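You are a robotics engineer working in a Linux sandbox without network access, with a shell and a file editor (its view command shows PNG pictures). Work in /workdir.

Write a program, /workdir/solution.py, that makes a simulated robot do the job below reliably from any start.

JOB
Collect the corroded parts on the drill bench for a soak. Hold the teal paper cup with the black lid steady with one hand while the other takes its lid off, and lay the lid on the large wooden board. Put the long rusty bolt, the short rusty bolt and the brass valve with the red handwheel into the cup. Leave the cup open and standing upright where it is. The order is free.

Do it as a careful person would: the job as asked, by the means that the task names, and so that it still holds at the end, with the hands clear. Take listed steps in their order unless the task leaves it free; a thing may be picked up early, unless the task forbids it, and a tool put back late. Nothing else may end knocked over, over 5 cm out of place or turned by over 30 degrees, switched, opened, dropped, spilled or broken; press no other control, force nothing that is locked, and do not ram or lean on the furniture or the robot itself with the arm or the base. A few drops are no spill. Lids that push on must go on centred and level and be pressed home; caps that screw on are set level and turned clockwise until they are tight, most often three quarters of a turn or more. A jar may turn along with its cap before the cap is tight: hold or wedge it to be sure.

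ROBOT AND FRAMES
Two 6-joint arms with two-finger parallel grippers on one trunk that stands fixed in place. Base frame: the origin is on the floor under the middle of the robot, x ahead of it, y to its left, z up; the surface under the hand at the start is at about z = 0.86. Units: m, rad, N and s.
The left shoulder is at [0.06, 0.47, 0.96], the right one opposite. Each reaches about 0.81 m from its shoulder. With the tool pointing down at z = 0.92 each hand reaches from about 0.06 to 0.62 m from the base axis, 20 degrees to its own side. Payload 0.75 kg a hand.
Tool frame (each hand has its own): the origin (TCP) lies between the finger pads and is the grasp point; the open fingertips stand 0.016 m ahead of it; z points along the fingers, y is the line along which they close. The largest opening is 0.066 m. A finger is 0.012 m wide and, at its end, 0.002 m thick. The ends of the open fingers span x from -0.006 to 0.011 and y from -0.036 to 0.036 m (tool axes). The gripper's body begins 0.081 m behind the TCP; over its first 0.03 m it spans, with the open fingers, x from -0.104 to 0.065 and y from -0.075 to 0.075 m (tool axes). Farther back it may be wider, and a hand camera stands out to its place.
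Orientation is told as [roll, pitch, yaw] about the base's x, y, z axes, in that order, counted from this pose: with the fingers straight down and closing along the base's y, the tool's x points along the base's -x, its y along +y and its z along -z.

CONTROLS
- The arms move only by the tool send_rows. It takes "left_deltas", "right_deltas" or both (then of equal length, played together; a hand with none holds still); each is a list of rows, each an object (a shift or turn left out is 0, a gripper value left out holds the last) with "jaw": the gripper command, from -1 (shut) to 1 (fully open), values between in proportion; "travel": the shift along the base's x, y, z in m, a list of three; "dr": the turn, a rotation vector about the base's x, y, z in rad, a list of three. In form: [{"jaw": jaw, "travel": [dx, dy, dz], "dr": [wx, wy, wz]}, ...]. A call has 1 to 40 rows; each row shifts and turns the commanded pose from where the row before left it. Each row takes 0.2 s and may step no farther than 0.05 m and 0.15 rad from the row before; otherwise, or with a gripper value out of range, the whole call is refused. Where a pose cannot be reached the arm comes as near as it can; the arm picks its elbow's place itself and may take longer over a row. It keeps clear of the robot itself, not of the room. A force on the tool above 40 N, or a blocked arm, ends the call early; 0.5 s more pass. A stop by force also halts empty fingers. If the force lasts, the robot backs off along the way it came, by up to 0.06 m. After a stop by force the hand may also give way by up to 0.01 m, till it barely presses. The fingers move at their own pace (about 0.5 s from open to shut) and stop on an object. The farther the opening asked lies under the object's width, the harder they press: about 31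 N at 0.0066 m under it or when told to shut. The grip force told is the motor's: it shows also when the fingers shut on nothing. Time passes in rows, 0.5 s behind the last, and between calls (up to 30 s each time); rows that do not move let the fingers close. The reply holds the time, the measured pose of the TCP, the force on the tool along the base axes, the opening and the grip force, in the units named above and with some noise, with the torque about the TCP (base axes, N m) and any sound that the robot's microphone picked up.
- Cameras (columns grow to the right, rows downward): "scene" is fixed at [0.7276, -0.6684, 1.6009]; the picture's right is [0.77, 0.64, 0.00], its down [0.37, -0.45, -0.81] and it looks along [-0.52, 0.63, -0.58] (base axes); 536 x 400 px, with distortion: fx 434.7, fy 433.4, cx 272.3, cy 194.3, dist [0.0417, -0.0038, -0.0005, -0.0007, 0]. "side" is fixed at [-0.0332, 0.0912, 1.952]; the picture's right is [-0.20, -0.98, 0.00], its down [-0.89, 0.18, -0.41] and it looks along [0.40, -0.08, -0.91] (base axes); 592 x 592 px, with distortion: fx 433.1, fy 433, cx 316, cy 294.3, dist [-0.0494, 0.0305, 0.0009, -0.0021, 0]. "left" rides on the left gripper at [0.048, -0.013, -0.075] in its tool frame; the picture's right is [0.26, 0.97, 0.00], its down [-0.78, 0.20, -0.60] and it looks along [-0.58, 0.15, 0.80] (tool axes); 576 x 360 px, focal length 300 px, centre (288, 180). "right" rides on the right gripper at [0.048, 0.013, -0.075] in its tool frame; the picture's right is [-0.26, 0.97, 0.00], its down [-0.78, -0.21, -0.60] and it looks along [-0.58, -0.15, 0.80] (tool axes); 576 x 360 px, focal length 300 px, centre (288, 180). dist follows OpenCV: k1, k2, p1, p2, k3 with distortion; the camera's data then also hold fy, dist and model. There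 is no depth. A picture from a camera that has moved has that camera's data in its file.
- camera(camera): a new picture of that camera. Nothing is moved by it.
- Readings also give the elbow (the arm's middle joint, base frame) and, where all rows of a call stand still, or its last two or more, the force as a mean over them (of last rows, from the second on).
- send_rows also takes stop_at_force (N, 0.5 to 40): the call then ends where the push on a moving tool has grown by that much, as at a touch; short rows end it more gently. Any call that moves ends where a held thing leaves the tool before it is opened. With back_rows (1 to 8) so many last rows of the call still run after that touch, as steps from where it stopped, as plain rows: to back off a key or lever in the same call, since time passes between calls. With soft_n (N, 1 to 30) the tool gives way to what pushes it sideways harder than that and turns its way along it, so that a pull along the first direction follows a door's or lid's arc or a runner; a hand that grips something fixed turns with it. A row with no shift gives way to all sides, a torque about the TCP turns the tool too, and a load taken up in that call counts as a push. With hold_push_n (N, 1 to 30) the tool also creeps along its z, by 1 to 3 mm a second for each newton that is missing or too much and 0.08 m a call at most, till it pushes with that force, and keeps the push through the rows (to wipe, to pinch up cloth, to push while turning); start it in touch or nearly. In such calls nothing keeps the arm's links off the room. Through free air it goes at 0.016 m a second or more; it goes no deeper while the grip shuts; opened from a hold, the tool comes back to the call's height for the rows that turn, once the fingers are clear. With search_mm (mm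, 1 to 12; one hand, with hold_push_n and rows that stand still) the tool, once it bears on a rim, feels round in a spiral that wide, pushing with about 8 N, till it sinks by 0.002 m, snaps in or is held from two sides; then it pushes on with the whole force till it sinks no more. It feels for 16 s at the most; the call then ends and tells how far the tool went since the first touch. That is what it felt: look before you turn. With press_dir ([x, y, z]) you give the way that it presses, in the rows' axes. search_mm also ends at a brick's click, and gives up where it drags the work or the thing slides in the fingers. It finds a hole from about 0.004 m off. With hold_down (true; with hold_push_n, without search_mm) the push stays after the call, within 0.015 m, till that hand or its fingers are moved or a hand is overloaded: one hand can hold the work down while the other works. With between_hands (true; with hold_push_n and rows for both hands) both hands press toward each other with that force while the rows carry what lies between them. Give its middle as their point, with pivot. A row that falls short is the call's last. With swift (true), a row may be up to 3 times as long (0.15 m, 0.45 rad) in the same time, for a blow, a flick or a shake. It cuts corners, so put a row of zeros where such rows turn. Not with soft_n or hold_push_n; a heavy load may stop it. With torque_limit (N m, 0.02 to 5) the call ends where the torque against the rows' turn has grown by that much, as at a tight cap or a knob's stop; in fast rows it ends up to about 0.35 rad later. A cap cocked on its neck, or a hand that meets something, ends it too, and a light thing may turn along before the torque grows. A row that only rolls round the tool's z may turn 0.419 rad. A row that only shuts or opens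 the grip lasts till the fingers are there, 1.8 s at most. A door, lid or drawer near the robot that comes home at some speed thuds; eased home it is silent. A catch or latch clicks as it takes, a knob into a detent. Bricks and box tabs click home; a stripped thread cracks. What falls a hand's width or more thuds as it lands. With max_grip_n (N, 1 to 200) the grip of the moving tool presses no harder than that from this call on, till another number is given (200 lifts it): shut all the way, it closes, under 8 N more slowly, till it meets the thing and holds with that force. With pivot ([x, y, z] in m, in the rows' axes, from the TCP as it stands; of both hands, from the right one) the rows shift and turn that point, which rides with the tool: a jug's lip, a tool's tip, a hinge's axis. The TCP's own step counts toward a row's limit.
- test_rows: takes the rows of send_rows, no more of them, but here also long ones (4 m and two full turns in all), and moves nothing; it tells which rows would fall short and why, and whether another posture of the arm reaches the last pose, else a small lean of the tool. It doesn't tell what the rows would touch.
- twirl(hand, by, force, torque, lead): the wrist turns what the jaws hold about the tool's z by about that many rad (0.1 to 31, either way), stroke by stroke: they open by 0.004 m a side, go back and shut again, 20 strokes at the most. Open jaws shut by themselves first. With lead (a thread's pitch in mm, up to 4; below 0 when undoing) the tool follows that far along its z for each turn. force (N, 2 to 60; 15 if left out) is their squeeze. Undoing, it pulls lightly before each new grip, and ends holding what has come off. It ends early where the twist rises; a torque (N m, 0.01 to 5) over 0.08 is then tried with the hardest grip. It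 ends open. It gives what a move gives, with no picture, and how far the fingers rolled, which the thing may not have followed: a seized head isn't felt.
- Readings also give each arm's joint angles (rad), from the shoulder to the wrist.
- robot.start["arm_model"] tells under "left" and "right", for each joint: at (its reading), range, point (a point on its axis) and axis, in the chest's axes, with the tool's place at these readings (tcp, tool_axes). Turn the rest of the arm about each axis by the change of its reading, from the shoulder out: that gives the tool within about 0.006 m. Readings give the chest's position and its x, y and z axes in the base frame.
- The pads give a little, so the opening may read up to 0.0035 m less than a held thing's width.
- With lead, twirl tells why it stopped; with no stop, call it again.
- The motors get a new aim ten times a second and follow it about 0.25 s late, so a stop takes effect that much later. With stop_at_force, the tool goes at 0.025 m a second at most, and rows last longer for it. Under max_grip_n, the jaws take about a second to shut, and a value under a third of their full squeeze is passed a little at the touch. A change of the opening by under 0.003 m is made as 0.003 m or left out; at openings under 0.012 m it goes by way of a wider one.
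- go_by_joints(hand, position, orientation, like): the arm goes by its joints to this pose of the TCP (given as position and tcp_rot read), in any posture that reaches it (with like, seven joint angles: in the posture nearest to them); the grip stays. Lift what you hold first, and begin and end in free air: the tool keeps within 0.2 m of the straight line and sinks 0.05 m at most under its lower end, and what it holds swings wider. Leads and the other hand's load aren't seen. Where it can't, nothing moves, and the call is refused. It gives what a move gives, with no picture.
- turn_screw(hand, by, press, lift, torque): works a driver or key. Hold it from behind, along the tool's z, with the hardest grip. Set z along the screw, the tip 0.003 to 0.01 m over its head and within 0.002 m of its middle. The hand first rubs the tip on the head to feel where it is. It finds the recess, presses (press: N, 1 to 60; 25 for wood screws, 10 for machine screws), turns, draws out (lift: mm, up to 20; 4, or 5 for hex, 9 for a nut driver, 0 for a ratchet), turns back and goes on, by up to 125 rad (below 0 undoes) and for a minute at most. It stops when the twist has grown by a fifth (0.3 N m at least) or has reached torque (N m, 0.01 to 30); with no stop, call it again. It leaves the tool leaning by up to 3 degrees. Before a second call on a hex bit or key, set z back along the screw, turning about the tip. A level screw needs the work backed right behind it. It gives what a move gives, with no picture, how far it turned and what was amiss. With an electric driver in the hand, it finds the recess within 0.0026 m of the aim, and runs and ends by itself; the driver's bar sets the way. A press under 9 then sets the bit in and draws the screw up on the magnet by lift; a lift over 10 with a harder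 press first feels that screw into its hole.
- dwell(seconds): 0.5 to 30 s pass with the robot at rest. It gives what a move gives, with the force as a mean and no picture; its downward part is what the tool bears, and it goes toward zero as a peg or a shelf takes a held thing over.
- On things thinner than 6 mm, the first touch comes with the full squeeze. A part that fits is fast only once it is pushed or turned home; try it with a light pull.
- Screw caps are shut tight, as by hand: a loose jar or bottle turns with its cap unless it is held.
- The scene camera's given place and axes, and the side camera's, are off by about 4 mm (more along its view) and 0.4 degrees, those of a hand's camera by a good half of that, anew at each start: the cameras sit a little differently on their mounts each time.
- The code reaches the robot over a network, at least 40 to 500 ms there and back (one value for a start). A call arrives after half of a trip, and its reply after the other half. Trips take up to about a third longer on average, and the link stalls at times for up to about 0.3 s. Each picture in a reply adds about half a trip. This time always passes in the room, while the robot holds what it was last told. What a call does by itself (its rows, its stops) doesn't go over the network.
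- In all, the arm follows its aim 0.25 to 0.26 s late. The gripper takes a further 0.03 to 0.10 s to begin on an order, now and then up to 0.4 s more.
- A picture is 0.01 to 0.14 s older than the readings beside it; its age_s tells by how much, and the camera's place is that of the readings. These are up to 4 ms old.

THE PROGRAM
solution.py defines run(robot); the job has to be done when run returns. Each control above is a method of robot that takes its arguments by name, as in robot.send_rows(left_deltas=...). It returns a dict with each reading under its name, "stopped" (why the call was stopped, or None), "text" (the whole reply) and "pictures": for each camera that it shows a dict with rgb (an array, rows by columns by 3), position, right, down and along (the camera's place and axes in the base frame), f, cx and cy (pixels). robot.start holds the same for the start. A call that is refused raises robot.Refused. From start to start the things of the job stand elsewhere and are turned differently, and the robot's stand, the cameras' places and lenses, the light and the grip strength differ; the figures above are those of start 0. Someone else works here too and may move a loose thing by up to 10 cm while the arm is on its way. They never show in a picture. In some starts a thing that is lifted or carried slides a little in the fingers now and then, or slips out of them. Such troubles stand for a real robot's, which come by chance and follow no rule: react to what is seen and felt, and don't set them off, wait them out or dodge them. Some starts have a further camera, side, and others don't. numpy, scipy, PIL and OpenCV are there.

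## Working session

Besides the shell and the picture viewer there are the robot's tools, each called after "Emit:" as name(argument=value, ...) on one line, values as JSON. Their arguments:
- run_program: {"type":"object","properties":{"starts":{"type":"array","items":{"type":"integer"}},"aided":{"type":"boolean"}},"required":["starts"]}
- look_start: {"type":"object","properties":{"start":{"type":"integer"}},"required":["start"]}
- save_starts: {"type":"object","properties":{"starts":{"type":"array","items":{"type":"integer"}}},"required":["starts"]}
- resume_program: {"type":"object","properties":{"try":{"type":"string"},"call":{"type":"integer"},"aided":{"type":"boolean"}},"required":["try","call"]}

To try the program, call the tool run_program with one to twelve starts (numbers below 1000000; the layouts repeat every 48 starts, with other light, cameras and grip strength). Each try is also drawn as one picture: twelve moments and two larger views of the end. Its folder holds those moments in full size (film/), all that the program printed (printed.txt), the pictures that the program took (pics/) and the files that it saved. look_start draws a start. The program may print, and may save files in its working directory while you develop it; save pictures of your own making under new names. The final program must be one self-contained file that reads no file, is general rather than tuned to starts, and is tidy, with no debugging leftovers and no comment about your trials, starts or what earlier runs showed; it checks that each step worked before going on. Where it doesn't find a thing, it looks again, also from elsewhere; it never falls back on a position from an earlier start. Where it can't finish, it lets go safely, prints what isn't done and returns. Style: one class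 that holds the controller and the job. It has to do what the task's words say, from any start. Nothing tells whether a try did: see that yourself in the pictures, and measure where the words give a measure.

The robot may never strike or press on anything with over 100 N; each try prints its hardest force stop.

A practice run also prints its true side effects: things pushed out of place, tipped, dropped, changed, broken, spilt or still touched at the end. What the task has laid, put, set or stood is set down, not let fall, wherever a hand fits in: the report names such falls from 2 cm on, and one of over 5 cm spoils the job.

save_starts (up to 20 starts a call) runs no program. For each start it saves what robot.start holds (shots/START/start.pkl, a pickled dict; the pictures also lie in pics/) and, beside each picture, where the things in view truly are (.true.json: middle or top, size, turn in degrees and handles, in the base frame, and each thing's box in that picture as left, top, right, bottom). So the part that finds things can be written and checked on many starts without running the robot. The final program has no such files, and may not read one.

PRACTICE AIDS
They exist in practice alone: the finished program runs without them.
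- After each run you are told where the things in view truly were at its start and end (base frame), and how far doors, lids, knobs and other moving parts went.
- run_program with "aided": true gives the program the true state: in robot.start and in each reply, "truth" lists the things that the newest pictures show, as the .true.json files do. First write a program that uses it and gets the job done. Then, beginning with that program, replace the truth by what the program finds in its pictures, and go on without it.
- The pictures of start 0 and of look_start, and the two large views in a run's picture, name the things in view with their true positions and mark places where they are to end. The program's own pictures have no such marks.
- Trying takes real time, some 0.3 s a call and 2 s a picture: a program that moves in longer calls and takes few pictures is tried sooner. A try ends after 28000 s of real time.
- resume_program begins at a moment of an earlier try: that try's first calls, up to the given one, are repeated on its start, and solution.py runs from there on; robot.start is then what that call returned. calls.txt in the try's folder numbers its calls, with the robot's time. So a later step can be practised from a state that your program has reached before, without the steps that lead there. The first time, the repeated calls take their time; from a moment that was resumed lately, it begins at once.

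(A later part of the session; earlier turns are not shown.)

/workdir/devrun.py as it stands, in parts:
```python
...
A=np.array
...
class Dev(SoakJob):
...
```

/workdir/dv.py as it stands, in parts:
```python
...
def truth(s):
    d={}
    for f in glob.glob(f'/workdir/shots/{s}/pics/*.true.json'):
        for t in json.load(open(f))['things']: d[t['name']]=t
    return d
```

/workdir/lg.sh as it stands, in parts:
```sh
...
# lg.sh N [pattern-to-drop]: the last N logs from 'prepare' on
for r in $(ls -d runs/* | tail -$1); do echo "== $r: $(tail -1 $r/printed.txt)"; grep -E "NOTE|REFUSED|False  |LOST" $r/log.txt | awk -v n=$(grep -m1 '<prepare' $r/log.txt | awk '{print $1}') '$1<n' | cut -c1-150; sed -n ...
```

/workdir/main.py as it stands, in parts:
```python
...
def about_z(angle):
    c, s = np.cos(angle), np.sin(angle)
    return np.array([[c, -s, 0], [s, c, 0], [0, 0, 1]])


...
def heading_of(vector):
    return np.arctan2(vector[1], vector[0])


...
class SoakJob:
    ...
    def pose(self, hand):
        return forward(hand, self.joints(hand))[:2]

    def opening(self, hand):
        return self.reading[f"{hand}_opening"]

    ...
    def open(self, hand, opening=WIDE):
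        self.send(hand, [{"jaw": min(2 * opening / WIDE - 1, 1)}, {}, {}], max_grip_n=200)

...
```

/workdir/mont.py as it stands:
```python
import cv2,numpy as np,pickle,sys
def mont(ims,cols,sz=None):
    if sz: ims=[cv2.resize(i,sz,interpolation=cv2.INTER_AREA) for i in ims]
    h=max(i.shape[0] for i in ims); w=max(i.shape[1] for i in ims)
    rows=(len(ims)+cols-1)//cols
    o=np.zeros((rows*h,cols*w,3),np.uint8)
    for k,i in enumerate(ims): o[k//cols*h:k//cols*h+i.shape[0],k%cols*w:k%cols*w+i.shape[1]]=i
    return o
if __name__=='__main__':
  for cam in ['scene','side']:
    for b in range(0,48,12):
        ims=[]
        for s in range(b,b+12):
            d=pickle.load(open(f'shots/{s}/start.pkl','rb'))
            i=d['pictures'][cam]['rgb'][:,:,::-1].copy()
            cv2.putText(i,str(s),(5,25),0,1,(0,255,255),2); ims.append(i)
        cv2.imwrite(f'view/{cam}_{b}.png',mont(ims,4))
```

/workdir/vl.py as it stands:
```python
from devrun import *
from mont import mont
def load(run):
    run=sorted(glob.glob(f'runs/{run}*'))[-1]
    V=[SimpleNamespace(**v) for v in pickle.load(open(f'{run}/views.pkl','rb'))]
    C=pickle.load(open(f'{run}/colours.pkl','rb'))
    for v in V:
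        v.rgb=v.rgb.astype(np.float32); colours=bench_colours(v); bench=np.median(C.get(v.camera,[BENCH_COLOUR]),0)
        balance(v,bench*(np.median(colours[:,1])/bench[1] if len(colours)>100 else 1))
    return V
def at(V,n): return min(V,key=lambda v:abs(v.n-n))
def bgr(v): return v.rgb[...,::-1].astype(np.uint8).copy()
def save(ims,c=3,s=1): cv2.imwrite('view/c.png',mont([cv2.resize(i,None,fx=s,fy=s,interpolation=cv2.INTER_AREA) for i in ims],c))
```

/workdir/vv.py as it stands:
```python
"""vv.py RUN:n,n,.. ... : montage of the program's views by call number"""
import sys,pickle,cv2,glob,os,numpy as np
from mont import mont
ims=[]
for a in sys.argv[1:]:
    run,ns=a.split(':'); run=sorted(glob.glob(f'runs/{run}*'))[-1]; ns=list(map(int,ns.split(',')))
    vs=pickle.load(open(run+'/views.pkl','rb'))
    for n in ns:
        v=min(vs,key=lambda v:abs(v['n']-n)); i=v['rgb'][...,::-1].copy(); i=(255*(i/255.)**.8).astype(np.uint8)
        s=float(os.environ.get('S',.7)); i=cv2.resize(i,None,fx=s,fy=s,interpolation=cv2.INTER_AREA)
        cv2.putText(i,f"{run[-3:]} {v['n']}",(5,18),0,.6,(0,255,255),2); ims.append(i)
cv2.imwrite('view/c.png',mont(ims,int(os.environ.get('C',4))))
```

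Emit:
run_program(starts=[108,109,110,111,117,118,119,121,125], aided=true)

```text
start 108: the program ran to its end; ended at 348 s after 240 calls; force stops 0; side effects: none; picture: runs/058_start108/film.png
truly, at the start (base frame, m): paper coffee cup middle [0.433, 0.124, 0.941], turned 79.0 degrees; long rusty bolt middle [0.286, -0.12, 0.868], turned 58.0 degrees; short rusty bolt middle [0.398, -0.118, 0.868], turned 101.0 degrees; tarnished brass valve middle [0.316, -0.337, 0.888], turned 118.0 degrees; drill vise screw middle [0.403, 0.505, 1.07], turned to -0.0 degrees (shut 0.0, open 2520.0); drill vise jaw middle [0.48, 0.505, 1.069], slid to -0.0 (shut 0.0, open 0.028); drill press chuck middle [0.535, 0.505, 1.212], turned to 0.0 degrees (shut 0.0, open 360.0); drill press switch middle [0.47, 0.505, 1.331], turned to -0.0 degrees (shut 0.0, open 50.0); drill press table middle [0.54, 0.505, 1.041], slid to 0.06 (shut 0.0, open 0.08); drill press quill middle [0.535, 0.505, 1.303], slid to -0.0 (shut 0.0, open 0.07); drill press feed lever middle [0.57, 0.419, 1.33], turned to -0.0 degrees (shut 0.0, open 160.0); pine block middle [0.5, -0.469, 0.875], turned 0.0 degrees; table crank middle [0.67, 0.433, 1.068], turned to -0.0 degrees (shut -2160.0, open 720.0); cup lid middle [0.433, 0.124, 1.032], turned 79.0 degrees
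truly, at the end (base frame, m): paper coffee cup middle [0.438, 0.123, 0.941], turned 80.0 degrees; long rusty bolt middle [0.452, 0.114, 0.92], turned 58.0 degrees; short rusty bolt middle [0.42, 0.124, 0.905], turned 64.0 degrees; tarnished brass valve middle [0.439, 0.126, 0.91], turned -113.0 degrees; drill vise screw middle [0.403, 0.505, 1.07], turned to -0.0 degrees (shut 0.0, open 2520.0); drill press switch middle [0.47, 0.505, 1.331], turned to -0.0 degrees (shut 0.0, open 50.0); drill vise jaw middle [0.48, 0.505, 1.069], slid to -0.0 (shut 0.0, open 0.028); drill press chuck middle [0.535, 0.505, 1.212], turned to 0.0 degrees (shut 0.0, open 360.0); drill press quill middle [0.535, 0.505, 1.303], slid to -0.0 (shut 0.0, open 0.07); drill press table middle [0.54, 0.505, 1.041], slid to 0.06 (shut 0.0, open 0.08); drill press feed lever middle [0.57, 0.419, 1.33], turned to -0.0 degrees (shut 0.0, open 160.0); pine block middle [0.5, -0.469, 0.875], turned 0.0 degrees
truly, parts that move: drill vise screw turns from 0 (shut) to 2520 (open) degrees: -0 at the start, -0 to -0 on the way, -0 at the end; drill vise jaw slides from 0 (shut) to 28 (open) mm: -0 at the start, -0 to -0 on the way, -0 at the end; drill press chuck turns from 0 (shut) to 360 (open) degrees: 0 at the start, 0 to 0 on the way, 0 at the end; drill press switch turns from 0 (shut) to 50 (open) degrees: -0 at the start, -0 to -0 on the way, -0 at the end; drill press table slides from 0 (shut) to 80 (open) mm: 60 at the start, 60 to 60 on the way, 60 at the end; drill press quill slides from 0 (shut) to 70 (open) mm: -0 at the start, -0 to -0 on the way, -0 at the end; drill press feed lever turns from 0 (shut) to 160 (open) degrees: -0 at the start, -0 to -0 on the way, -0 at the end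; table crank turns from -2160 (shut) to 720 (open) degrees: -0 at the start, -0 to -0 on the way, -0 at the end
The job is done.

start 109: the program ran to its end; ended at 424 s after 258 calls; force stops 0; side effects: none; picture: runs/058_start109/film.png
truly, at the start (base frame, m): paper coffee cup middle [0.462, 0.101, 0.941], turned -70.0 degrees; long rusty bolt middle [0.478, -0.057, 0.868], turned 101.0 degrees; short rusty bolt middle [0.406, -0.241, 0.868], turned -37.0 degrees; tarnished brass valve middle [0.413, -0.362, 0.888], turned 8.0 degrees; drill vise screw middle [0.453, 0.505, 1.07], turned to -0.0 degrees (shut 0.0, open 2520.0); drill vise jaw middle [0.53, 0.505, 1.069], slid to -0.0 (shut 0.0, open 0.028); drill press switch middle [0.52, 0.505, 1.331], turned to -0.0 degrees (shut 0.0, open 50.0); drill press chuck middle [0.585, 0.505, 1.212], turned to 0.0 degrees (shut 0.0, open 360.0); drill press table middle [0.59, 0.505, 1.041], slid to 0.06 (shut 0.0, open 0.08); drill press quill middle [0.585, 0.505, 1.303], slid to -0.0 (shut 0.0, open 0.07); drill press feed lever middle [0.62, 0.419, 1.33], turned to -0.0 degrees (shut 0.0, open 160.0); cup lid middle [0.462, 0.101, 1.032], turned -70.0 degrees; table crank middle [0.72, 0.433, 1.068], turned to -0.0 degrees (shut -2160.0, open 720.0)
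truly, at the end (base frame, m): paper coffee cup middle [0.463, 0.101, 0.941], turned -69.0 degrees; long rusty bolt middle [0.477, 0.092, 0.92], turned -139.0 degrees; short rusty bolt middle [0.445, 0.098, 0.905], turned 29.0 degrees; tarnished brass valve middle [0.463, 0.104, 0.91], turned -107.0 degrees; drill vise screw middle [0.453, 0.505, 1.07], turned to -0.0 degrees (shut 0.0, open 2520.0); drill press switch middle [0.52, 0.505, 1.331], turned to -0.0 degrees (shut 0.0, open 50.0); drill vise jaw middle [0.53, 0.505, 1.069], slid to -0.0 (shut 0.0, open 0.028); drill press chuck middle [0.585, 0.505, 1.212], turned to 0.0 degrees (shut 0.0, open 360.0); drill press quill middle [0.585, 0.505, 1.303], slid to -0.0 (shut 0.0, open 0.07); drill press table middle [0.59, 0.505, 1.041], slid to 0.06 (shut 0.0, open 0.08); drill press feed lever middle [0.62, 0.419, 1.33], turned to -0.0 degrees (shut 0.0, open 160.0)
truly, parts that move: drill vise screw turns from 0 (shut) to 2520 (open) degrees: -0 at the start, -0 to -0 on the way, -0 at the end; drill vise jaw slides from 0 (shut) to 28 (open) mm: -0 at the start, -0 to -0 on the way, -0 at the end; drill press switch turns from 0 (shut) to 50 (open) degrees: -0 at the start, -0 to -0 on the way, -0 at the end; drill press chuck turns from 0 (shut) to 360 (open) degrees: 0 at the start, 0 to 0 on the way, 0 at the end; drill press table slides from 0 (shut) to 80 (open) mm: 60 at the start, 60 to 60 on the way, 60 at the end; drill press quill slides from 0 (shut) to 70 (open) mm: -0 at the start, -0 to -0 on the way, -0 at the end; drill press feed lever turns from 0 (shut) to 160 (open) degrees: -0 at the start, -0 to -0 on the way, -0 at the end; table crank turns from -2160 (shut) to 720 (open) degrees: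 -0 at the start, -0 to -0 on the way, -0 at the end
The job is done.

start 110: the program ran to its end; ended at 470 s after 267 calls; force stops 0; side effects: none; picture: runs/058_start110/film.png
truly, at the start (base frame, m): paper coffee cup middle [0.322, 0.165, 0.941], turned -44.0 degrees; long rusty bolt middle [0.42, -0.085, 0.868], turned 118.0 degrees; short rusty bolt middle [0.296, -0.14, 0.868], turned -124.0 degrees; tarnished brass valve middle [0.404, -0.265, 0.888], turned 127.0 degrees; drill vise screw middle [0.403, 0.705, 1.07], turned to -0.0 degrees (shut 0.0, open 2520.0); drill vise jaw middle [0.48, 0.705, 1.069], slid to -0.0 (shut 0.0, open 0.028); cup lid middle [0.322, 0.165, 1.032], turned -44.0 degrees; drill press chuck middle [0.535, 0.705, 1.212], turned to 0.0 degrees (shut 0.0, open 360.0); drill press feed lever middle [0.57, 0.619, 1.33], turned to -0.0 degrees (shut 0.0, open 160.0); drill press table middle [0.54, 0.705, 1.041], slid to 0.06 (shut 0.0, open 0.08); pine block middle [0.5, -0.347, 0.875], turned 0.0 degrees; table crank middle [0.67, 0.633, 1.068], turned to -0.0 degrees (shut -2160.0, open 720.0)
truly, at the end (base frame, m): paper coffee cup middle [0.326, 0.165, 0.941], turned -45.0 degrees; long rusty bolt middle [0.343, 0.17, 0.92], turned 67.0 degrees; short rusty bolt middle [0.31, 0.157, 0.905], turned 84.0 degrees; tarnished brass valve middle [0.325, 0.168, 0.91], turned 97.0 degrees; drill vise screw middle [0.403, 0.705, 1.07], turned to -0.0 degrees (shut 0.0, open 2520.0); drill vise jaw middle [0.48, 0.705, 1.069], slid to -0.0 (shut 0.0, open 0.028); drill press chuck middle [0.535, 0.705, 1.212], turned to 0.0 degrees (shut 0.0, open 360.0); drill press feed lever middle [0.57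, 0.619, 1.33], turned to -0.0 degrees (shut 0.0, open 160.0); drill press table middle [0.54, 0.705, 1.041], slid to 0.06 (shut 0.0, open 0.08); pine block middle [0.5, -0.347, 0.875], turned 0.0 degrees
truly, parts that move: drill vise screw turns from 0 (shut) to 2520 (open) degrees: -0 at the start, -0 to -0 on the way, -0 at the end; drill vise jaw slides from 0 (shut) to 28 (open) mm: -0 at the start, -0 to -0 on the way, -0 at the end; drill press chuck turns from 0 (shut) to 360 (open) degrees: 0 at the start, 0 to 0 on the way, 0 at the end; drill press feed lever turns from 0 (shut) to 160 (open) degrees: -0 at the start, -0 to -0 on the way, -0 at the end; drill press table slides from 0 (shut) to 80 (open) mm: 60 at the start, 60 to 60 on the way, 60 at the end; table crank turns from -2160 (shut) to 720 (open) degrees: -0 at the start, -0 to -0 on the way, -0 at the end; belt cover turns from 0 (shut) to 100 (open) degrees: -0 at the start, -0 to -0 on the way, -0 at the end; drill press quill slides from 0 (shut) to 70 (open) mm: -0 at the start, -0 to -0 on the way, -0 at the end
Not done, or not seen to be: laying the lid on the board

start 111: the program ran to its end; ended at 424 s after 277 calls; force stops 2, the hardest at 40 N; side effects: coffee cup tipped; coffee cup was pushed out of place; picture: runs/058_start111/film.png
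truly, at the start (base frame, m): paper coffee cup middle [0.4, 0.127, 0.941], turned 172.0 degrees; long rusty bolt middle [0.457, -0.111, 0.868], turned 174.0 degrees; short rusty bolt middle [0.384, -0.271, 0.868], turned -124.0 degrees; tarnished brass valve middle [0.45, -0.242, 0.888], turned -92.0 degrees; drill vise screw middle [0.403, 0.555, 1.07], turned to -0.0 degrees (shut 0.0, open 2520.0); drill vise jaw middle [0.48, 0.555, 1.069], slid to -0.0 (shut 0.0, open 0.028); drill press chuck middle [0.535, 0.555, 1.212], turned to 0.0 degrees (shut 0.0, open 360.0); drill press switch middle [0.47, 0.555, 1.331], turned to -0.0 degrees (shut 0.0, open 50.0); drill press table middle [0.54, 0.555, 1.041], slid to 0.06 (shut 0.0, open 0.08); drill press quill middle [0.535, 0.555, 1.303], slid to -0.0 (shut 0.0, open 0.07); drill press feed lever middle [0.57, 0.469, 1.33], turned to -0.0 degrees (shut 0.0, open 160.0); pine block middle [0.5, -0.439, 0.875], turned 0.0 degrees; cup lid middle [0.4, 0.127, 1.032], turned 172.0 degrees; table crank middle [0.67, 0.483, 1.068], turned to -0.0 degrees (shut -2160.0, open 720.0)
truly, at the end (base frame, m): paper coffee cup middle [0.302, 0.135, 0.897], turned -38.0 degrees; long rusty bolt middle [0.266, -0.033, 0.868], turned -69.0 degrees; short rusty bolt middle [0.28, 0.08, 0.876], turned -134.0 degrees; tarnished brass valve middle [0.28, 0.101, 0.89], turned 53.0 degrees; drill vise screw middle [0.403, 0.555, 1.07], turned to -0.0 degrees (shut 0.0, open 2520.0); drill press switch middle [0.47, 0.555, 1.331], turned to -0.0 degrees (shut 0.0, open 50.0); drill vise jaw middle [0.48, 0.555, 1.069], slid to -0.0 (shut 0.0, open 0.028); drill press chuck middle [0.535, 0.555, 1.212], turned to 0.0 degrees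 (shut 0.0, open 360.0); drill press quill middle [0.535, 0.555, 1.303], slid to -0.0 (shut 0.0, open 0.07); drill press table middle [0.54, 0.555, 1.041], slid to 0.06 (shut 0.0, open 0.08); drill press feed lever middle [0.57, 0.469, 1.33], turned to -0.0 degrees (shut 0.0, open 160.0); pine block middle [0.5, -0.439, 0.875], turned 0.0 degrees
truly, parts that move: drill vise screw turns from 0 (shut) to 2520 (open) degrees: -0 at the start, -0 to -0 on the way, -0 at the end; drill vise jaw slides from 0 (shut) to 28 (open) mm: -0 at the start, -0 to -0 on the way, -0 at the end; drill press chuck turns from 0 (shut) to 360 (open) degrees: 0 at the start, 0 to 0 on the way, 0 at the end; drill press switch turns from 0 (shut) to 50 (open) degrees: -0 at the start, -0 to -0 on the way, -0 at the end; drill press table slides from 0 (shut) to 80 (open) mm: 60 at the start, 60 to 60 on the way, 60 at the end; drill press quill slides from 0 (shut) to 70 (open) mm: -0 at the start, -0 to -0 on the way, -0 at the end; drill press feed lever turns from 0 (shut) to 160 (open) degrees: -0 at the start, -0 to -0 on the way, -0 at the end; table crank turns from -2160 (shut) to 720 (open) degrees: -0 at the start, -0 to -0 on the way, -0 at the end
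Not done, or not seen to be: leaving the cup upright in its place

start 117: the program ran to its end; ended at 336 s after 224 calls; force stops 0; side effects: none; picture: runs/058_start117/film.png
truly, at the start (base frame, m): paper coffee cup middle [0.457, 0.118, 0.941], turned 144.0 degrees; long rusty bolt middle [0.311, 0.045, 0.868], turned 79.0 degrees; short rusty bolt middle [0.321, -0.086, 0.867], turned 164.0 degrees; tarnished brass valve middle [0.46, -0.186, 0.888], turned 161.0 degrees; drill vise screw middle [0.453, 0.455, 1.07], turned to -0.0 degrees (shut 0.0, open 2520.0); drill vise jaw middle [0.53, 0.455, 1.069], slid to -0.0 (shut 0.0, open 0.028); drill press switch middle [0.52, 0.455, 1.331], turned to -0.0 degrees (shut 0.0, open 50.0); drill press chuck middle [0.585, 0.455, 1.212], turned to 0.0 degrees (shut 0.0, open 360.0); drill press table middle [0.59, 0.455, 1.041], slid to 0.06 (shut 0.0, open 0.08); drill press quill middle [0.585, 0.455, 1.303], slid to -0.0 (shut 0.0, open 0.07); drill press feed lever middle [0.62, 0.369, 1.33], turned to -0.0 degrees (shut 0.0, open 160.0); cup lid middle [0.457, 0.118, 1.032], turned 144.0 degrees; pine block middle [0.55, -0.311, 0.875], turned 0.0 degrees; table crank middle [0.72, 0.383, 1.068], turned to -0.0 degrees (shut -2160.0, open 720.0)
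truly, at the end (base frame, m): paper coffee cup middle [0.459, 0.117, 0.941], turned 144.0 degrees; long rusty bolt middle [0.478, 0.107, 0.92], turned -146.0 degrees; short rusty bolt middle [0.444, 0.112, 0.905], turned 80.0 degrees; tarnished brass valve middle [0.46, 0.12, 0.91], turned 79.0 degrees; drill vise screw middle [0.453, 0.455, 1.07], turned to -0.0 degrees (shut 0.0, open 2520.0); drill press switch middle [0.52, 0.455, 1.331], turned to -0.0 degrees (shut 0.0, open 50.0); drill vise jaw middle [0.53, 0.455, 1.069], slid to -0.0 (shut 0.0, open 0.028); drill press chuck middle [0.585, 0.455, 1.212], turned to 0.0 degrees (shut 0.0, open 360.0); drill press quill middle [0.585, 0.455, 1.303], slid to -0.0 (shut 0.0, open 0.07); drill press table middle [0.59, 0.455, 1.041], slid to 0.06 (shut 0.0, open 0.08); drill press feed lever middle [0.62, 0.369, 1.33], turned to -0.0 degrees (shut 0.0, open 160.0)
truly, parts that move: drill vise screw turns from 0 (shut) to 2520 (open) degrees: -0 at the start, -0 to -0 on the way, -0 at the end; drill vise jaw slides from 0 (shut) to 28 (open) mm: -0 at the start, -0 to -0 on the way, -0 at the end; drill press switch turns from 0 (shut) to 50 (open) degrees: -0 at the start, -0 to -0 on the way, -0 at the end; drill press chuck turns from 0 (shut) to 360 (open) degrees: 0 at the start, 0 to 0 on the way, 0 at the end; drill press table slides from 0 (shut) to 80 (open) mm: 60 at the start, 60 to 60 on the way, 60 at the end; drill press quill slides from 0 (shut) to 70 (open) mm: -0 at the start, -0 to -0 on the way, -0 at the end; drill press feed lever turns from 0 (shut) to 160 (open) degrees: -0 at the start, -0 to -0 on the way, -0 at the end; table crank turns from -2160 (shut) to 720 (open) degrees: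 -0 at the start, -0 to -0 on the way, -0 at the end
The job is done.

start 118: the program ran to its end; ended at 382 s after 254 calls; force stops 0; side effects: none; picture: runs/058_start118/film.png
truly, at the start (base frame, m): paper coffee cup middle [0.382, 0.164, 0.941], turned -13.0 degrees; long rusty bolt middle [0.44, 0.011, 0.868], turned -152.0 degrees; short rusty bolt middle [0.345, -0.058, 0.868], turned 171.0 degrees; tarnished brass valve middle [0.409, -0.169, 0.888], turned 89.0 degrees; drill vise screw middle [0.453, 0.505, 1.07], turned to -0.0 degrees (shut 0.0, open 2520.0); drill vise jaw middle [0.53, 0.505, 1.069], slid to -0.0 (shut 0.0, open 0.028); drill press switch middle [0.52, 0.505, 1.331], turned to -0.0 degrees (shut 0.0, open 50.0); drill press chuck middle [0.585, 0.505, 1.212], turned to 0.0 degrees (shut 0.0, open 360.0); drill press table middle [0.59, 0.505, 1.041], slid to 0.06 (shut 0.0, open 0.08); drill press quill middle [0.585, 0.505, 1.303], slid to -0.0 (shut 0.0, open 0.07); cup lid middle [0.382, 0.164, 1.032], turned -13.0 degrees; drill press feed lever middle [0.62, 0.419, 1.33], turned to -0.0 degrees (shut 0.0, open 160.0); pine block middle [0.55, -0.285, 0.875], turned 0.0 degrees; table crank middle [0.72, 0.433, 1.068], turned to -0.0 degrees (shut -2160.0, open 720.0)
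truly, at the end (base frame, m): paper coffee cup middle [0.386, 0.161, 0.941], turned -13.0 degrees; long rusty bolt middle [0.4, 0.152, 0.92], turned 12.0 degrees; short rusty bolt middle [0.37, 0.155, 0.905], turned 11.0 degrees; tarnished brass valve middle [0.387, 0.164, 0.91], turned -103.0 degrees; drill vise screw middle [0.453, 0.505, 1.07], turned to -0.0 degrees (shut 0.0, open 2520.0); drill press switch middle [0.52, 0.505, 1.331], turned to -0.0 degrees (shut 0.0, open 50.0); drill vise jaw middle [0.53, 0.505, 1.069], slid to -0.0 (shut 0.0, open 0.028); drill press chuck middle [0.585, 0.505, 1.212], turned to 0.0 degrees (shut 0.0, open 360.0); drill press quill middle [0.585, 0.505, 1.303], slid to -0.0 (shut 0.0, open 0.07); drill press table middle [0.59, 0.505, 1.041], slid to 0.06 (shut 0.0, open 0.08); drill press feed lever middle [0.62, 0.419, 1.33], turned to -0.0 degrees (shut 0.0, open 160.0)
truly, parts that move: drill vise screw turns from 0 (shut) to 2520 (open) degrees: -0 at the start, -0 to -0 on the way, -0 at the end; drill vise jaw slides from 0 (shut) to 28 (open) mm: -0 at the start, -0 to -0 on the way, -0 at the end; drill press switch turns from 0 (shut) to 50 (open) degrees: -0 at the start, -0 to -0 on the way, -0 at the end; drill press chuck turns from 0 (shut) to 360 (open) degrees: 0 at the start, 0 to 0 on the way, 0 at the end; drill press table slides from 0 (shut) to 80 (open) mm: 60 at the start, 60 to 60 on the way, 60 at the end; drill press quill slides from 0 (shut) to 70 (open) mm: -0 at the start, -0 to -0 on the way, -0 at the end; drill press feed lever turns from 0 (shut) to 160 (open) degrees: -0 at the start, -0 to -0 on the way, -0 at the end; table crank turns from -2160 (shut) to 720 (open) degrees: -0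 at the start, -0 to -0 on the way, -0 at the end
The job is done.

start 119: the program ran to its end; ended at 392 s after 251 calls; force stops 0; side effects: none; picture: runs/058_start119/film.png
truly, at the start (base frame, m): paper coffee cup middle [0.436, 0.083, 0.941], turned -94.0 degrees; long rusty bolt middle [0.313, 0.032, 0.868], turned 85.0 degrees; short rusty bolt middle [0.351, -0.063, 0.868], turned 153.0 degrees; tarnished brass valve middle [0.424, -0.193, 0.888], turned 134.0 degrees; drill vise screw middle [0.453, 0.455, 1.07], turned to -0.0 degrees (shut 0.0, open 2520.0); drill vise jaw middle [0.53, 0.455, 1.069], slid to -0.0 (shut 0.0, open 0.028); drill press switch middle [0.52, 0.455, 1.331], turned to -0.0 degrees (shut 0.0, open 50.0); drill press chuck middle [0.585, 0.455, 1.212], turned to 0.0 degrees (shut 0.0, open 360.0); drill press table middle [0.59, 0.455, 1.041], slid to 0.06 (shut 0.0, open 0.08); drill press feed lever middle [0.62, 0.369, 1.33], turned to -0.0 degrees (shut 0.0, open 160.0); pine block middle [0.55, -0.297, 0.875], turned 0.0 degrees; cup lid middle [0.436, 0.083, 1.032], turned -94.0 degrees; table crank middle [0.72, 0.383, 1.068], turned to -0.0 degrees (shut -2160.0, open 720.0)
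truly, at the end (base frame, m): paper coffee cup middle [0.439, 0.082, 0.941], turned -93.0 degrees; long rusty bolt middle [0.461, 0.079, 0.92], turned -149.0 degrees; short rusty bolt middle [0.424, 0.076, 0.905], turned 70.0 degrees; tarnished brass valve middle [0.44, 0.085, 0.91], turned -106.0 degrees; drill vise screw middle [0.453, 0.455, 1.07], turned to -0.0 degrees (shut 0.0, open 2520.0); drill press switch middle [0.52, 0.455, 1.331], turned to -0.0 degrees (shut 0.0, open 50.0); drill vise jaw middle [0.53, 0.455, 1.069], slid to -0.0 (shut 0.0, open 0.028); drill press chuck middle [0.585, 0.455, 1.212], turned to 0.0 degrees (shut 0.0, open 360.0); drill press table middle [0.59, 0.455, 1.041], slid to 0.06 (shut 0.0, open 0.08); drill press feed lever middle [0.62, 0.369, 1.33], turned to -0.0 degrees (shut 0.0, open 160.0)
truly, parts that move: drill vise screw turns from 0 (shut) to 2520 (open) degrees: -0 at the start, -0 to -0 on the way, -0 at the end; drill vise jaw slides from 0 (shut) to 28 (open) mm: -0 at the start, -0 to -0 on the way, -0 at the end; drill press switch turns from 0 (shut) to 50 (open) degrees: -0 at the start, -0 to -0 on the way, -0 at the end; drill press chuck turns from 0 (shut) to 360 (open) degrees: 0 at the start, 0 to 0 on the way, 0 at the end; drill press table slides from 0 (shut) to 80 (open) mm: 60 at the start, 60 to 60 on the way, 60 at the end; drill press feed lever turns from 0 (shut) to 160 (open) degrees: -0 at the start, -0 to -0 on the way, -0 at the end; table crank turns from -2160 (shut) to 720 (open) degrees: -0 at the start, -0 to -0 on the way, -0 at the end
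The job is done.

start 121: the program ran to its end; ended at 482 s after 247 calls; force stops 0; side effects: none; picture: runs/058_start121/film.png
truly, at the start (base frame, m): paper coffee cup middle [0.43, 0.092, 0.941], turned 125.0 degrees; long rusty bolt middle [0.38, -0.058, 0.868], turned -28.0 degrees; short rusty bolt middle [0.33, -0.171, 0.868], turned 1.0 degrees; tarnished brass valve middle [0.287, -0.363, 0.888], turned -70.0 degrees; drill vise screw middle [0.403, 0.305, 1.07], turned to -0.0 degrees (shut 0.0, open 2520.0); drill vise jaw middle [0.48, 0.305, 1.069], slid to -0.0 (shut 0.0, open 0.028); drill press chuck middle [0.535, 0.305, 1.212], turned to 0.0 degrees (shut 0.0, open 360.0); drill press switch middle [0.47, 0.305, 1.331], turned to -0.0 degrees (shut 0.0, open 50.0); drill press table middle [0.54, 0.305, 1.041], slid to 0.06 (shut 0.0, open 0.08); drill press quill middle [0.535, 0.305, 1.303], slid to -0.0 (shut 0.0, open 0.07); cup lid middle [0.43, 0.092, 1.032], turned 125.0 degrees; drill press feed lever middle [0.57, 0.219, 1.33], turned to -0.0 degrees (shut 0.0, open 160.0); table crank middle [0.67, 0.233, 1.068], turned to -0.0 degrees (shut -2160.0, open 720.0)
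truly, at the end (base frame, m): paper coffee cup middle [0.434, 0.091, 0.941], turned 125.0 degrees; long rusty bolt middle [0.448, 0.081, 0.92], turned 96.0 degrees; short rusty bolt middle [0.417, 0.084, 0.905], turned 89.0 degrees; tarnished brass valve middle [0.434, 0.094, 0.91], turned -93.0 degrees; drill vise screw middle [0.403, 0.305, 1.07], turned to -0.0 degrees (shut 0.0, open 2520.0); drill press switch middle [0.47, 0.305, 1.331], turned to -0.0 degrees (shut 0.0, open 50.0); drill vise jaw middle [0.48, 0.305, 1.069], slid to -0.0 (shut 0.0, open 0.028); drill press chuck middle [0.535, 0.305, 1.212], turned to 0.0 degrees (shut 0.0, open 360.0); drill press quill middle [0.535, 0.305, 1.303], slid to -0.0 (shut 0.0, open 0.07); drill press table middle [0.54, 0.305, 1.041], slid to 0.06 (shut 0.0, open 0.08); pine block middle [0.5, -0.412, 0.875], turned 0.0 degrees
truly, parts that move: drill vise screw turns from 0 (shut) to 2520 (open) degrees: -0 at the start, -0 to -0 on the way, -0 at the end; drill vise jaw slides from 0 (shut) to 28 (open) mm: -0 at the start, -0 to -0 on the way, -0 at the end; drill press chuck turns from 0 (shut) to 360 (open) degrees: 0 at the start, 0 to 0 on the way, 0 at the end; drill press switch turns from 0 (shut) to 50 (open) degrees: -0 at the start, -0 to -0 on the way, -0 at the end; drill press table slides from 0 (shut) to 80 (open) mm: 60 at the start, 60 to 60 on the way, 60 at the end; drill press quill slides from 0 (shut) to 70 (open) mm: -0 at the start, -0 to -0 on the way, -0 at the end; drill press feed lever turns from 0 (shut) to 160 (open) degrees: -0 at the start, -0 to -0 on the way, -0 at the end; table crank turns from -2160 (shut) to 720 (open) degrees: -0 at the start, -0 to -0 on the way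, -0 at the end
The job is done.

start 125: the program ran to its end; ended at 422 s after 280 calls; force stops 0; side effects: none; picture: runs/058_start125/film.png
truly, at the start (base frame, m): paper coffee cup middle [0.498, 0.135, 0.941], turned 93.0 degrees; long rusty bolt middle [0.3, 0.006, 0.868], turned 19.0 degrees; short rusty bolt middle [0.411, -0.095, 0.868], turned 167.0 degrees; tarnished brass valve middle [0.393, -0.197, 0.888], turned 6.0 degrees; drill vise screw middle [0.403, 0.505, 1.07], turned to -0.0 degrees (shut 0.0, open 2520.0); drill vise jaw middle [0.48, 0.505, 1.069], slid to -0.0 (shut 0.0, open 0.028); drill press chuck middle [0.535, 0.505, 1.212], turned to 0.0 degrees (shut 0.0, open 360.0); drill press table middle [0.54, 0.505, 1.041], slid to 0.06 (shut 0.0, open 0.08); drill press feed lever middle [0.57, 0.419, 1.33], turned to -0.0 degrees (shut 0.0, open 160.0); table crank middle [0.67, 0.433, 1.068], turned to -0.0 degrees (shut -2160.0, open 720.0); pine block middle [0.5, -0.311, 0.875], turned 0.0 degrees; cup lid middle [0.498, 0.135, 1.032], turned 93.0 degrees
truly, at the end (base frame, m): paper coffee cup middle [0.502, 0.133, 0.941], turned 93.0 degrees; long rusty bolt middle [0.511, 0.118, 0.92], turned 56.0 degrees; short rusty bolt middle [0.485, 0.131, 0.905], turned 55.0 degrees; tarnished brass valve middle [0.504, 0.136, 0.91], turned -125.0 degrees; drill vise screw middle [0.403, 0.505, 1.07], turned to -0.0 degrees (shut 0.0, open 2520.0); drill vise jaw middle [0.48, 0.505, 1.069], slid to -0.0 (shut 0.0, open 0.028); drill press chuck middle [0.535, 0.505, 1.212], turned to 0.0 degrees (shut 0.0, open 360.0); drill press table middle [0.54, 0.505, 1.041], slid to 0.06 (shut 0.0, open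 0.08); drill press feed lever middle [0.57, 0.419, 1.33], turned to -0.0 degrees (shut 0.0, open 160.0)
truly, parts that move: drill vise screw turns from 0 (shut) to 2520 (open) degrees: -0 at the start, -0 to -0 on the way, -0 at the end; drill vise jaw slides from 0 (shut) to 28 (open) mm: -0 at the start, -0 to -0 on the way, -0 at the end; drill press chuck turns from 0 (shut) to 360 (open) degrees: 0 at the start, 0 to 0 on the way, 0 at the end; drill press table slides from 0 (shut) to 80 (open) mm: 60 at the start, 60 to 60 on the way, 60 at the end; drill press feed lever turns from 0 (shut) to 160 (open) degrees: -0 at the start, -0 to -0 on the way, -0 at the end; table crank turns from -2160 (shut) to 720 (open) degrees: -0 at the start, -0 to -0 on the way, -0 at the end; spring clamp handle turns from -28 (shut) to 14 (open) degrees: -0.2 at the start, -0.2 to -0.2 on the way, -0.2 at the end; spring clamp handle turns from -28 (shut) to 14 (open) degrees: -0.2 at the start, -0.2 to -0.2 on the way, -0.2 at the end
The job is done.
```

```bash
cd /workdir && echo == 111; sed -n '/<pick(right,short/,$p' runs/058_start111/log.txt | sed -E 's/ from [0-9]+//; s/  +/ /g; s/\{end[^}]*\}/{}/' | grep -vE "w0.[0-9]+ *$" | cut -c1-190 | head -40; echo == 110; grep -E "<lay_lid|<lid_on|<look_at|END" runs/058_start110/log.txt | cut -c1-150 | sed -n 1,12p; grep -h END runs/058*/log.txt | grep -oE "lid\[[^ ]*"
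```

```text
== 111
210 330 <pick(right,short bolt) None cup[402,123,941]y171t0 short bolt[363,-284,868]y-137t4
211 331 <free_from_part() True cup[402,123,941]y171t0 short bolt[363,-284,868]y-137t4
217 337 notice right w0.080 s:[6,4]-0d f0.91m0.09b0.04c0.98
217 337 <look_at([390,-246]) view 
217 337 <survey(['short bolt'],[393,-264]) True 
221 344 notice right w0.079 s:[12,8]-2d f0.77m0.01b0.05c0.20
223 347 notice right w0.079 s:[6,3]1d f0.92m0.07b0.10c0.20
228 354 NOTE send_rows stopped in row 1 (right hand): the force on the to []
229 356 inhand short bolt send_rows [4,2,12] op 0.0108 25.4 dip 75 xup -0.26 t 4
230 357 closed r [365,-285,881] F [2. 1. 2.] op 0.0108 24.8 cup[402,123,941]y171t0 short bolt[363,-284,868]y-137t4
232 361 <pick(right,short bolt) {} cup[402,123,941]y171t0 short bolt[364,-285,955]y-137t3
234 364 inhand short bolt go_by_joints [-5,-5,6] op 0.0108 24.9 dip 29 xup 0.47 t 68
240 370 hover short bolt 2 dip 13.0 q [68. 77. 30.] F 14.0
243 378 <put_in_cup({}) True cup[402,123,941]y171t0 short bolt[385,120,905]y122t90
244 379 <free_from_part() True cup[402,123,941]y171t0 short bolt[385,120,905]y118t90
248 384 <look_at([406,131,944],0.24) view 
248 384 shows right 1 2 [-13,-62,150] cold 0.04
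248 384 <lies_in_cup(short bolt) True cup[402,123,941]y171t0 short bolt[385,120,905]y94t90
248 384 INCUP 248 -97 v[-3,1,910]y-99t85 l[8,14,920]y115t90 s[5,-17,905]y94t90
248 384 <collect(short bolt) True cup[402,123,941]y171t0 short bolt[385,120,905]y94t90
253 392 <rest(right) True 
257 399 sight left False False [406,131,943] [-0.9 1.4] cup[359,155,980]y175t33
257 399 <release_cup() None cup[359,155,980]y175t33 short bolt[331,158,954]y-39t111
258 399 sight left False False [406,131,943] [-0.9 1.4] cup[362,153,975]y178t41
259 402 NOTE go_by_joints ['heard: thud'] [280,144,1027] [-70. -17. 136. -93. -29. -24.] [-1.0, -0.9, -8.3]
261 404 sight left False False [406,131,943] [-0.9 1.4] cup[302,135,897]y-38t85
264 408 sight left False False [406,131,943] [-0.9 1.4] cup[302,135,897]y-38t85
267 412 sight left False False [406,131,943] [-0.9 1.4] cup[302,135,897]y-38t85
270 416 sight left False False [406,131,943] [-0.9 1.4] cup[302,135,897]y-38t85
270 416 <calibrate(left,1) False 
275 424 <rest(left) True 
275 424 <leave_cup() False cup[302,135,897]y-38t85 short bolt[280,80,876]y-134t34
275 424 END [] cpu38 cup[302,135,897]y-38t85 lid[537,-7,898]y163t0 valve[280,101,890]y53t40 long bolt[266,-33,868]y-69t3 short bolt[280,80,876]y-134t34
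== 110
 49    94   <look_at([408,-270]) view from 45 
 53   100   <look_at([596,150,860],0.36) view from 49 
134   232  <lay_lid(0.89) True from 116 cup[324,165,941]y-44t0 lid[523,109,898]y-65t0
137   240  <look_at([536,140,890]) view from 134 
137   240 <lid_on_board() False from 134 cup[324,165,941]y-44t0 lid[523,109,898]y-65t0
185   328   <look_at([325,166,942],0.24) view from 180 
218   388   <look_at([325,166,942],0.24) view from 213 
248   443   <look_at([325,166,942],0.24) view from 243 
265   470 END [] cpu34 cup[326,165,941]y-45t0 lid[523,109,898]y-65t0 valve[325,168,910]y97t85 long bolt[343,170,920]y67t81 short bolt[310,157,905]y84t
lid[554,-55,898]y34t0
lid[597,-48,898]y-114t0
lid[523,109,898]y-65t0
lid[537,-7,898]y163t0
lid[608,-92,898]y124t0
lid[590,-59,898]y-90t0
lid[615,-105,898]y-145t0
lid[545,-250,898]y103t0
lid[527,-57,898]y76t0
```

View /workdir/runs/058_start111/film.png

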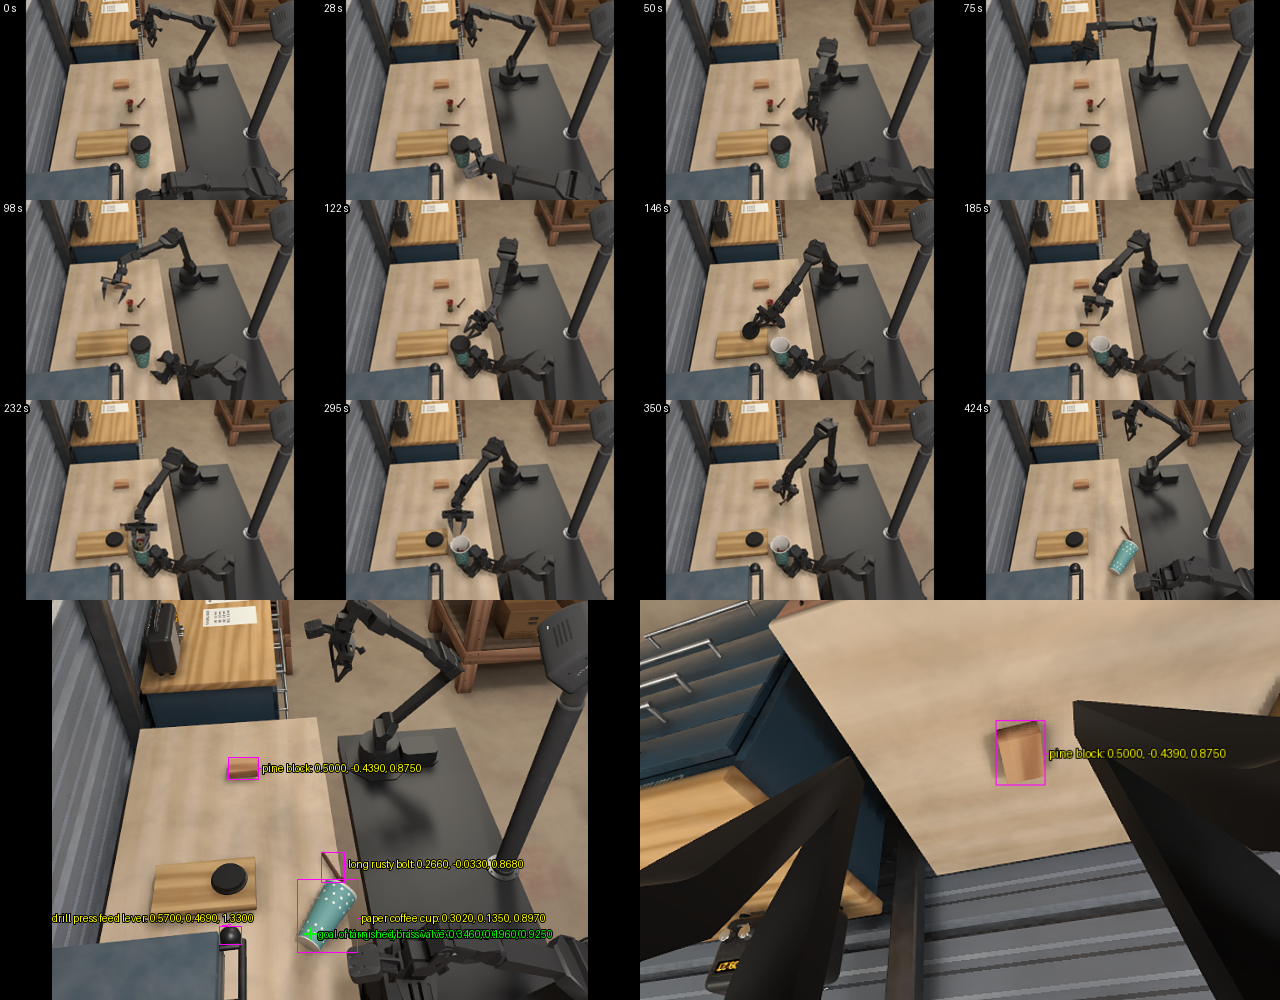

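```bash
cd /workdir && grep -E "closed l|sight left|<hold|<regrip|<move_cup|<take_lid" runs/058_start111/log.txt | cut -c1-170; python - <<'EOF'
from vl import *
import pickle,glob
for run in sorted(glob.glob('runs/05[6-8]*')):
    fs=sorted(glob.glob(run+'/snap*.pkl'),key=lambda f:int(f.split('snap')[1][:-4]))
    out=[]
    for f in fs:
        d=pickle.load(open(f,'rb'))
        if not d['cup_held']: continue
        j=Dev.__new__(Dev); vars(j).update(d)
        p,R=j.pose('left'); c=A(j.truth['cup']['centre']); h=heading_of(R[:,2]); o=(c-p)@about_z(h)
        out.append(f"{o[0]*1000:.0f},{o[1]*1000:.0f},z{(p[2]-TABLE)*1000:.0f},op{j.opening('left')*1000:.0f}")
    print(run[5:],*out[:1],*out[-3:])
EOF
S=0.75 C=3 python vv.py 058_start111:257,258,248
```

```text
  5     7   sight left True True [388,118,941] [-0.  0.] cup[400,127,941]y172t0
 11    17   sight left True False [390,118,941] [-0.  0.] cup[400,127,941]y172t0
 16    24   sight left True False [391,118,941] [-0.  0.] cup[400,127,941]y172t0
 19    29   sight left True False [391,119,940] [-0.  0.] cup[400,127,941]y172t0
 64    94   sight left True False [404,132,941] [-0.   0.1] cup[400,127,941]y172t0
 66    98   sight left True False [404,132,941] [-0.   0.1] cup[400,127,941]y172t0
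 68   101   sight left True False [404,132,941] [-0.   0.1] cup[400,127,941]y172t0
 71   107   closed l [394,138,887] F [-6.  5.  3.] op 0.0576 13.3 cup[401,126,941]y172t0 lid[401,126,1032]y172t0
 72   108  <hold_cup() True from 57 cup[401,126,941]y172t0 lid[401,126,1032]y172t0
 92   141  <take_lid(0) True from 72 cup[402,126,942]y172t1 lid[398,119,1104]y177t11
114   175  closed l [396,137,892] F [ 2. -4. -0.] op 0.0583 12.3 cup[402,124,942]y171t0 lid[537,-7,898]y163t0
115   176 <regrip_cup() True from 109 cup[402,124,946]y171t1 lid[537,-7,898]y163t0
257   399   sight left False False [406,131,943] [-0.9  1.4] cup[359,155,980]y175t33
258   399  sight left False False [406,131,943] [-0.9  1.4] cup[362,153,975]y178t41
261   404   sight left False False [406,131,943] [-0.9  1.4] cup[302,135,897]y-38t85
264   408   sight left False False [406,131,943] [-0.9  1.4] cup[302,135,897]y-38t85
267   412   sight left False False [406,131,943] [-0.9  1.4] cup[302,135,897]y-38t85
270   416   sight left False False [406,131,943] [-0.9  1.4] cup[302,135,897]y-38t85
056_start116 10,-3,z27,op58 12,-2,z22,op61 12,-2,z21,op63 12,-2,z21,op63
056_start120 9,1,z27,op58 9,1,z27,op58 10,0,z24,op58 11,0,z24,op58
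056_start123 12,-1,z29,op59 17,-0,z21,op62 17,-1,z21,op62 18,0,z21,op61
056_start124 18,-3,z28,op59 21,-2,z23,op62 21,-2,z23,op63 21,-3,z23,op62
056_start131 20,-4,z27,op58 22,-4,z23,op62 22,-4,z24,op63 22,-4,z23,op63
056_start133 11,4,z28,op58 12,5,z28,op58 12,5,z28,op62 12,4,z28,op65
057_start108 10,-1,z27,op58 12,-1,z24,op63 12,-1,z24,op63 12,-1,z24,op63
057_start120 9,1,z27,op58 12,0,z24,op64 11,-0,z23,op64 11,-0,z23,op64
057_start122 10,2,z27,op59 15,2,z22,op60 15,2,z22,op61 15,2,z22,op62
057_start128 19,-1,z28,op59 25,-0,z24,op59 24,0,z24,op61 25,0,z24,op61
057_start135 19,-3,z29,op59 21,-2,z23,op60 22,-3,z23,op61 21,-2,z23,op61
057_start140 14,0,z26,op58 15,-1,z22,op58 16,-1,z21,op61 14,-0,z27,op64
057_start142 14,-0,z29,op58 17,-1,z23,op62 17,-1,z23,op63 16,-1,z22,op63
057_start143 12,-3,z27,op58 13,-3,z25,op60 13,-2,z25,op62 13,-3,z26,op64
058_start108 10,-1,z27,op58 12,-1,z25,op62 13,-1,z25,op64 13,-1,z24,op63
058_start109 14,2,z27,op58 16,2,z25,op62 15,2,z23,op63 16,2,z23,op63
058_start110 13,-1,z27,op59 13,-2,z24,op62 13,-2,z24,op64 14,-2,z24,op64
058_start111 12,-6,z27,op58 12,-7,z32,op62 13,-8,z31,op64 12,-8,z31,op64
058_start117 11,1,z26,op58 13,2,z22,op59 13,2,z22,op60 13,1,z22,op62
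058_start118 6,4,z28,op59 9,5,z26,op61 9,4,z26,op63 9,4,z25,op63
058_start119 7,-1,z28,op59 8,-1,z25,op63 8,-1,z25,op64 8,-1,z25,op64
058_start121 17,-0,z28,op58 19,1,z23,op61 19,1,z23,op63 19,1,z22,op63
058_start125 13,2,z27,op58 18,2,z25,op62 18,2,z24,op63 18,2,z24,op63
```

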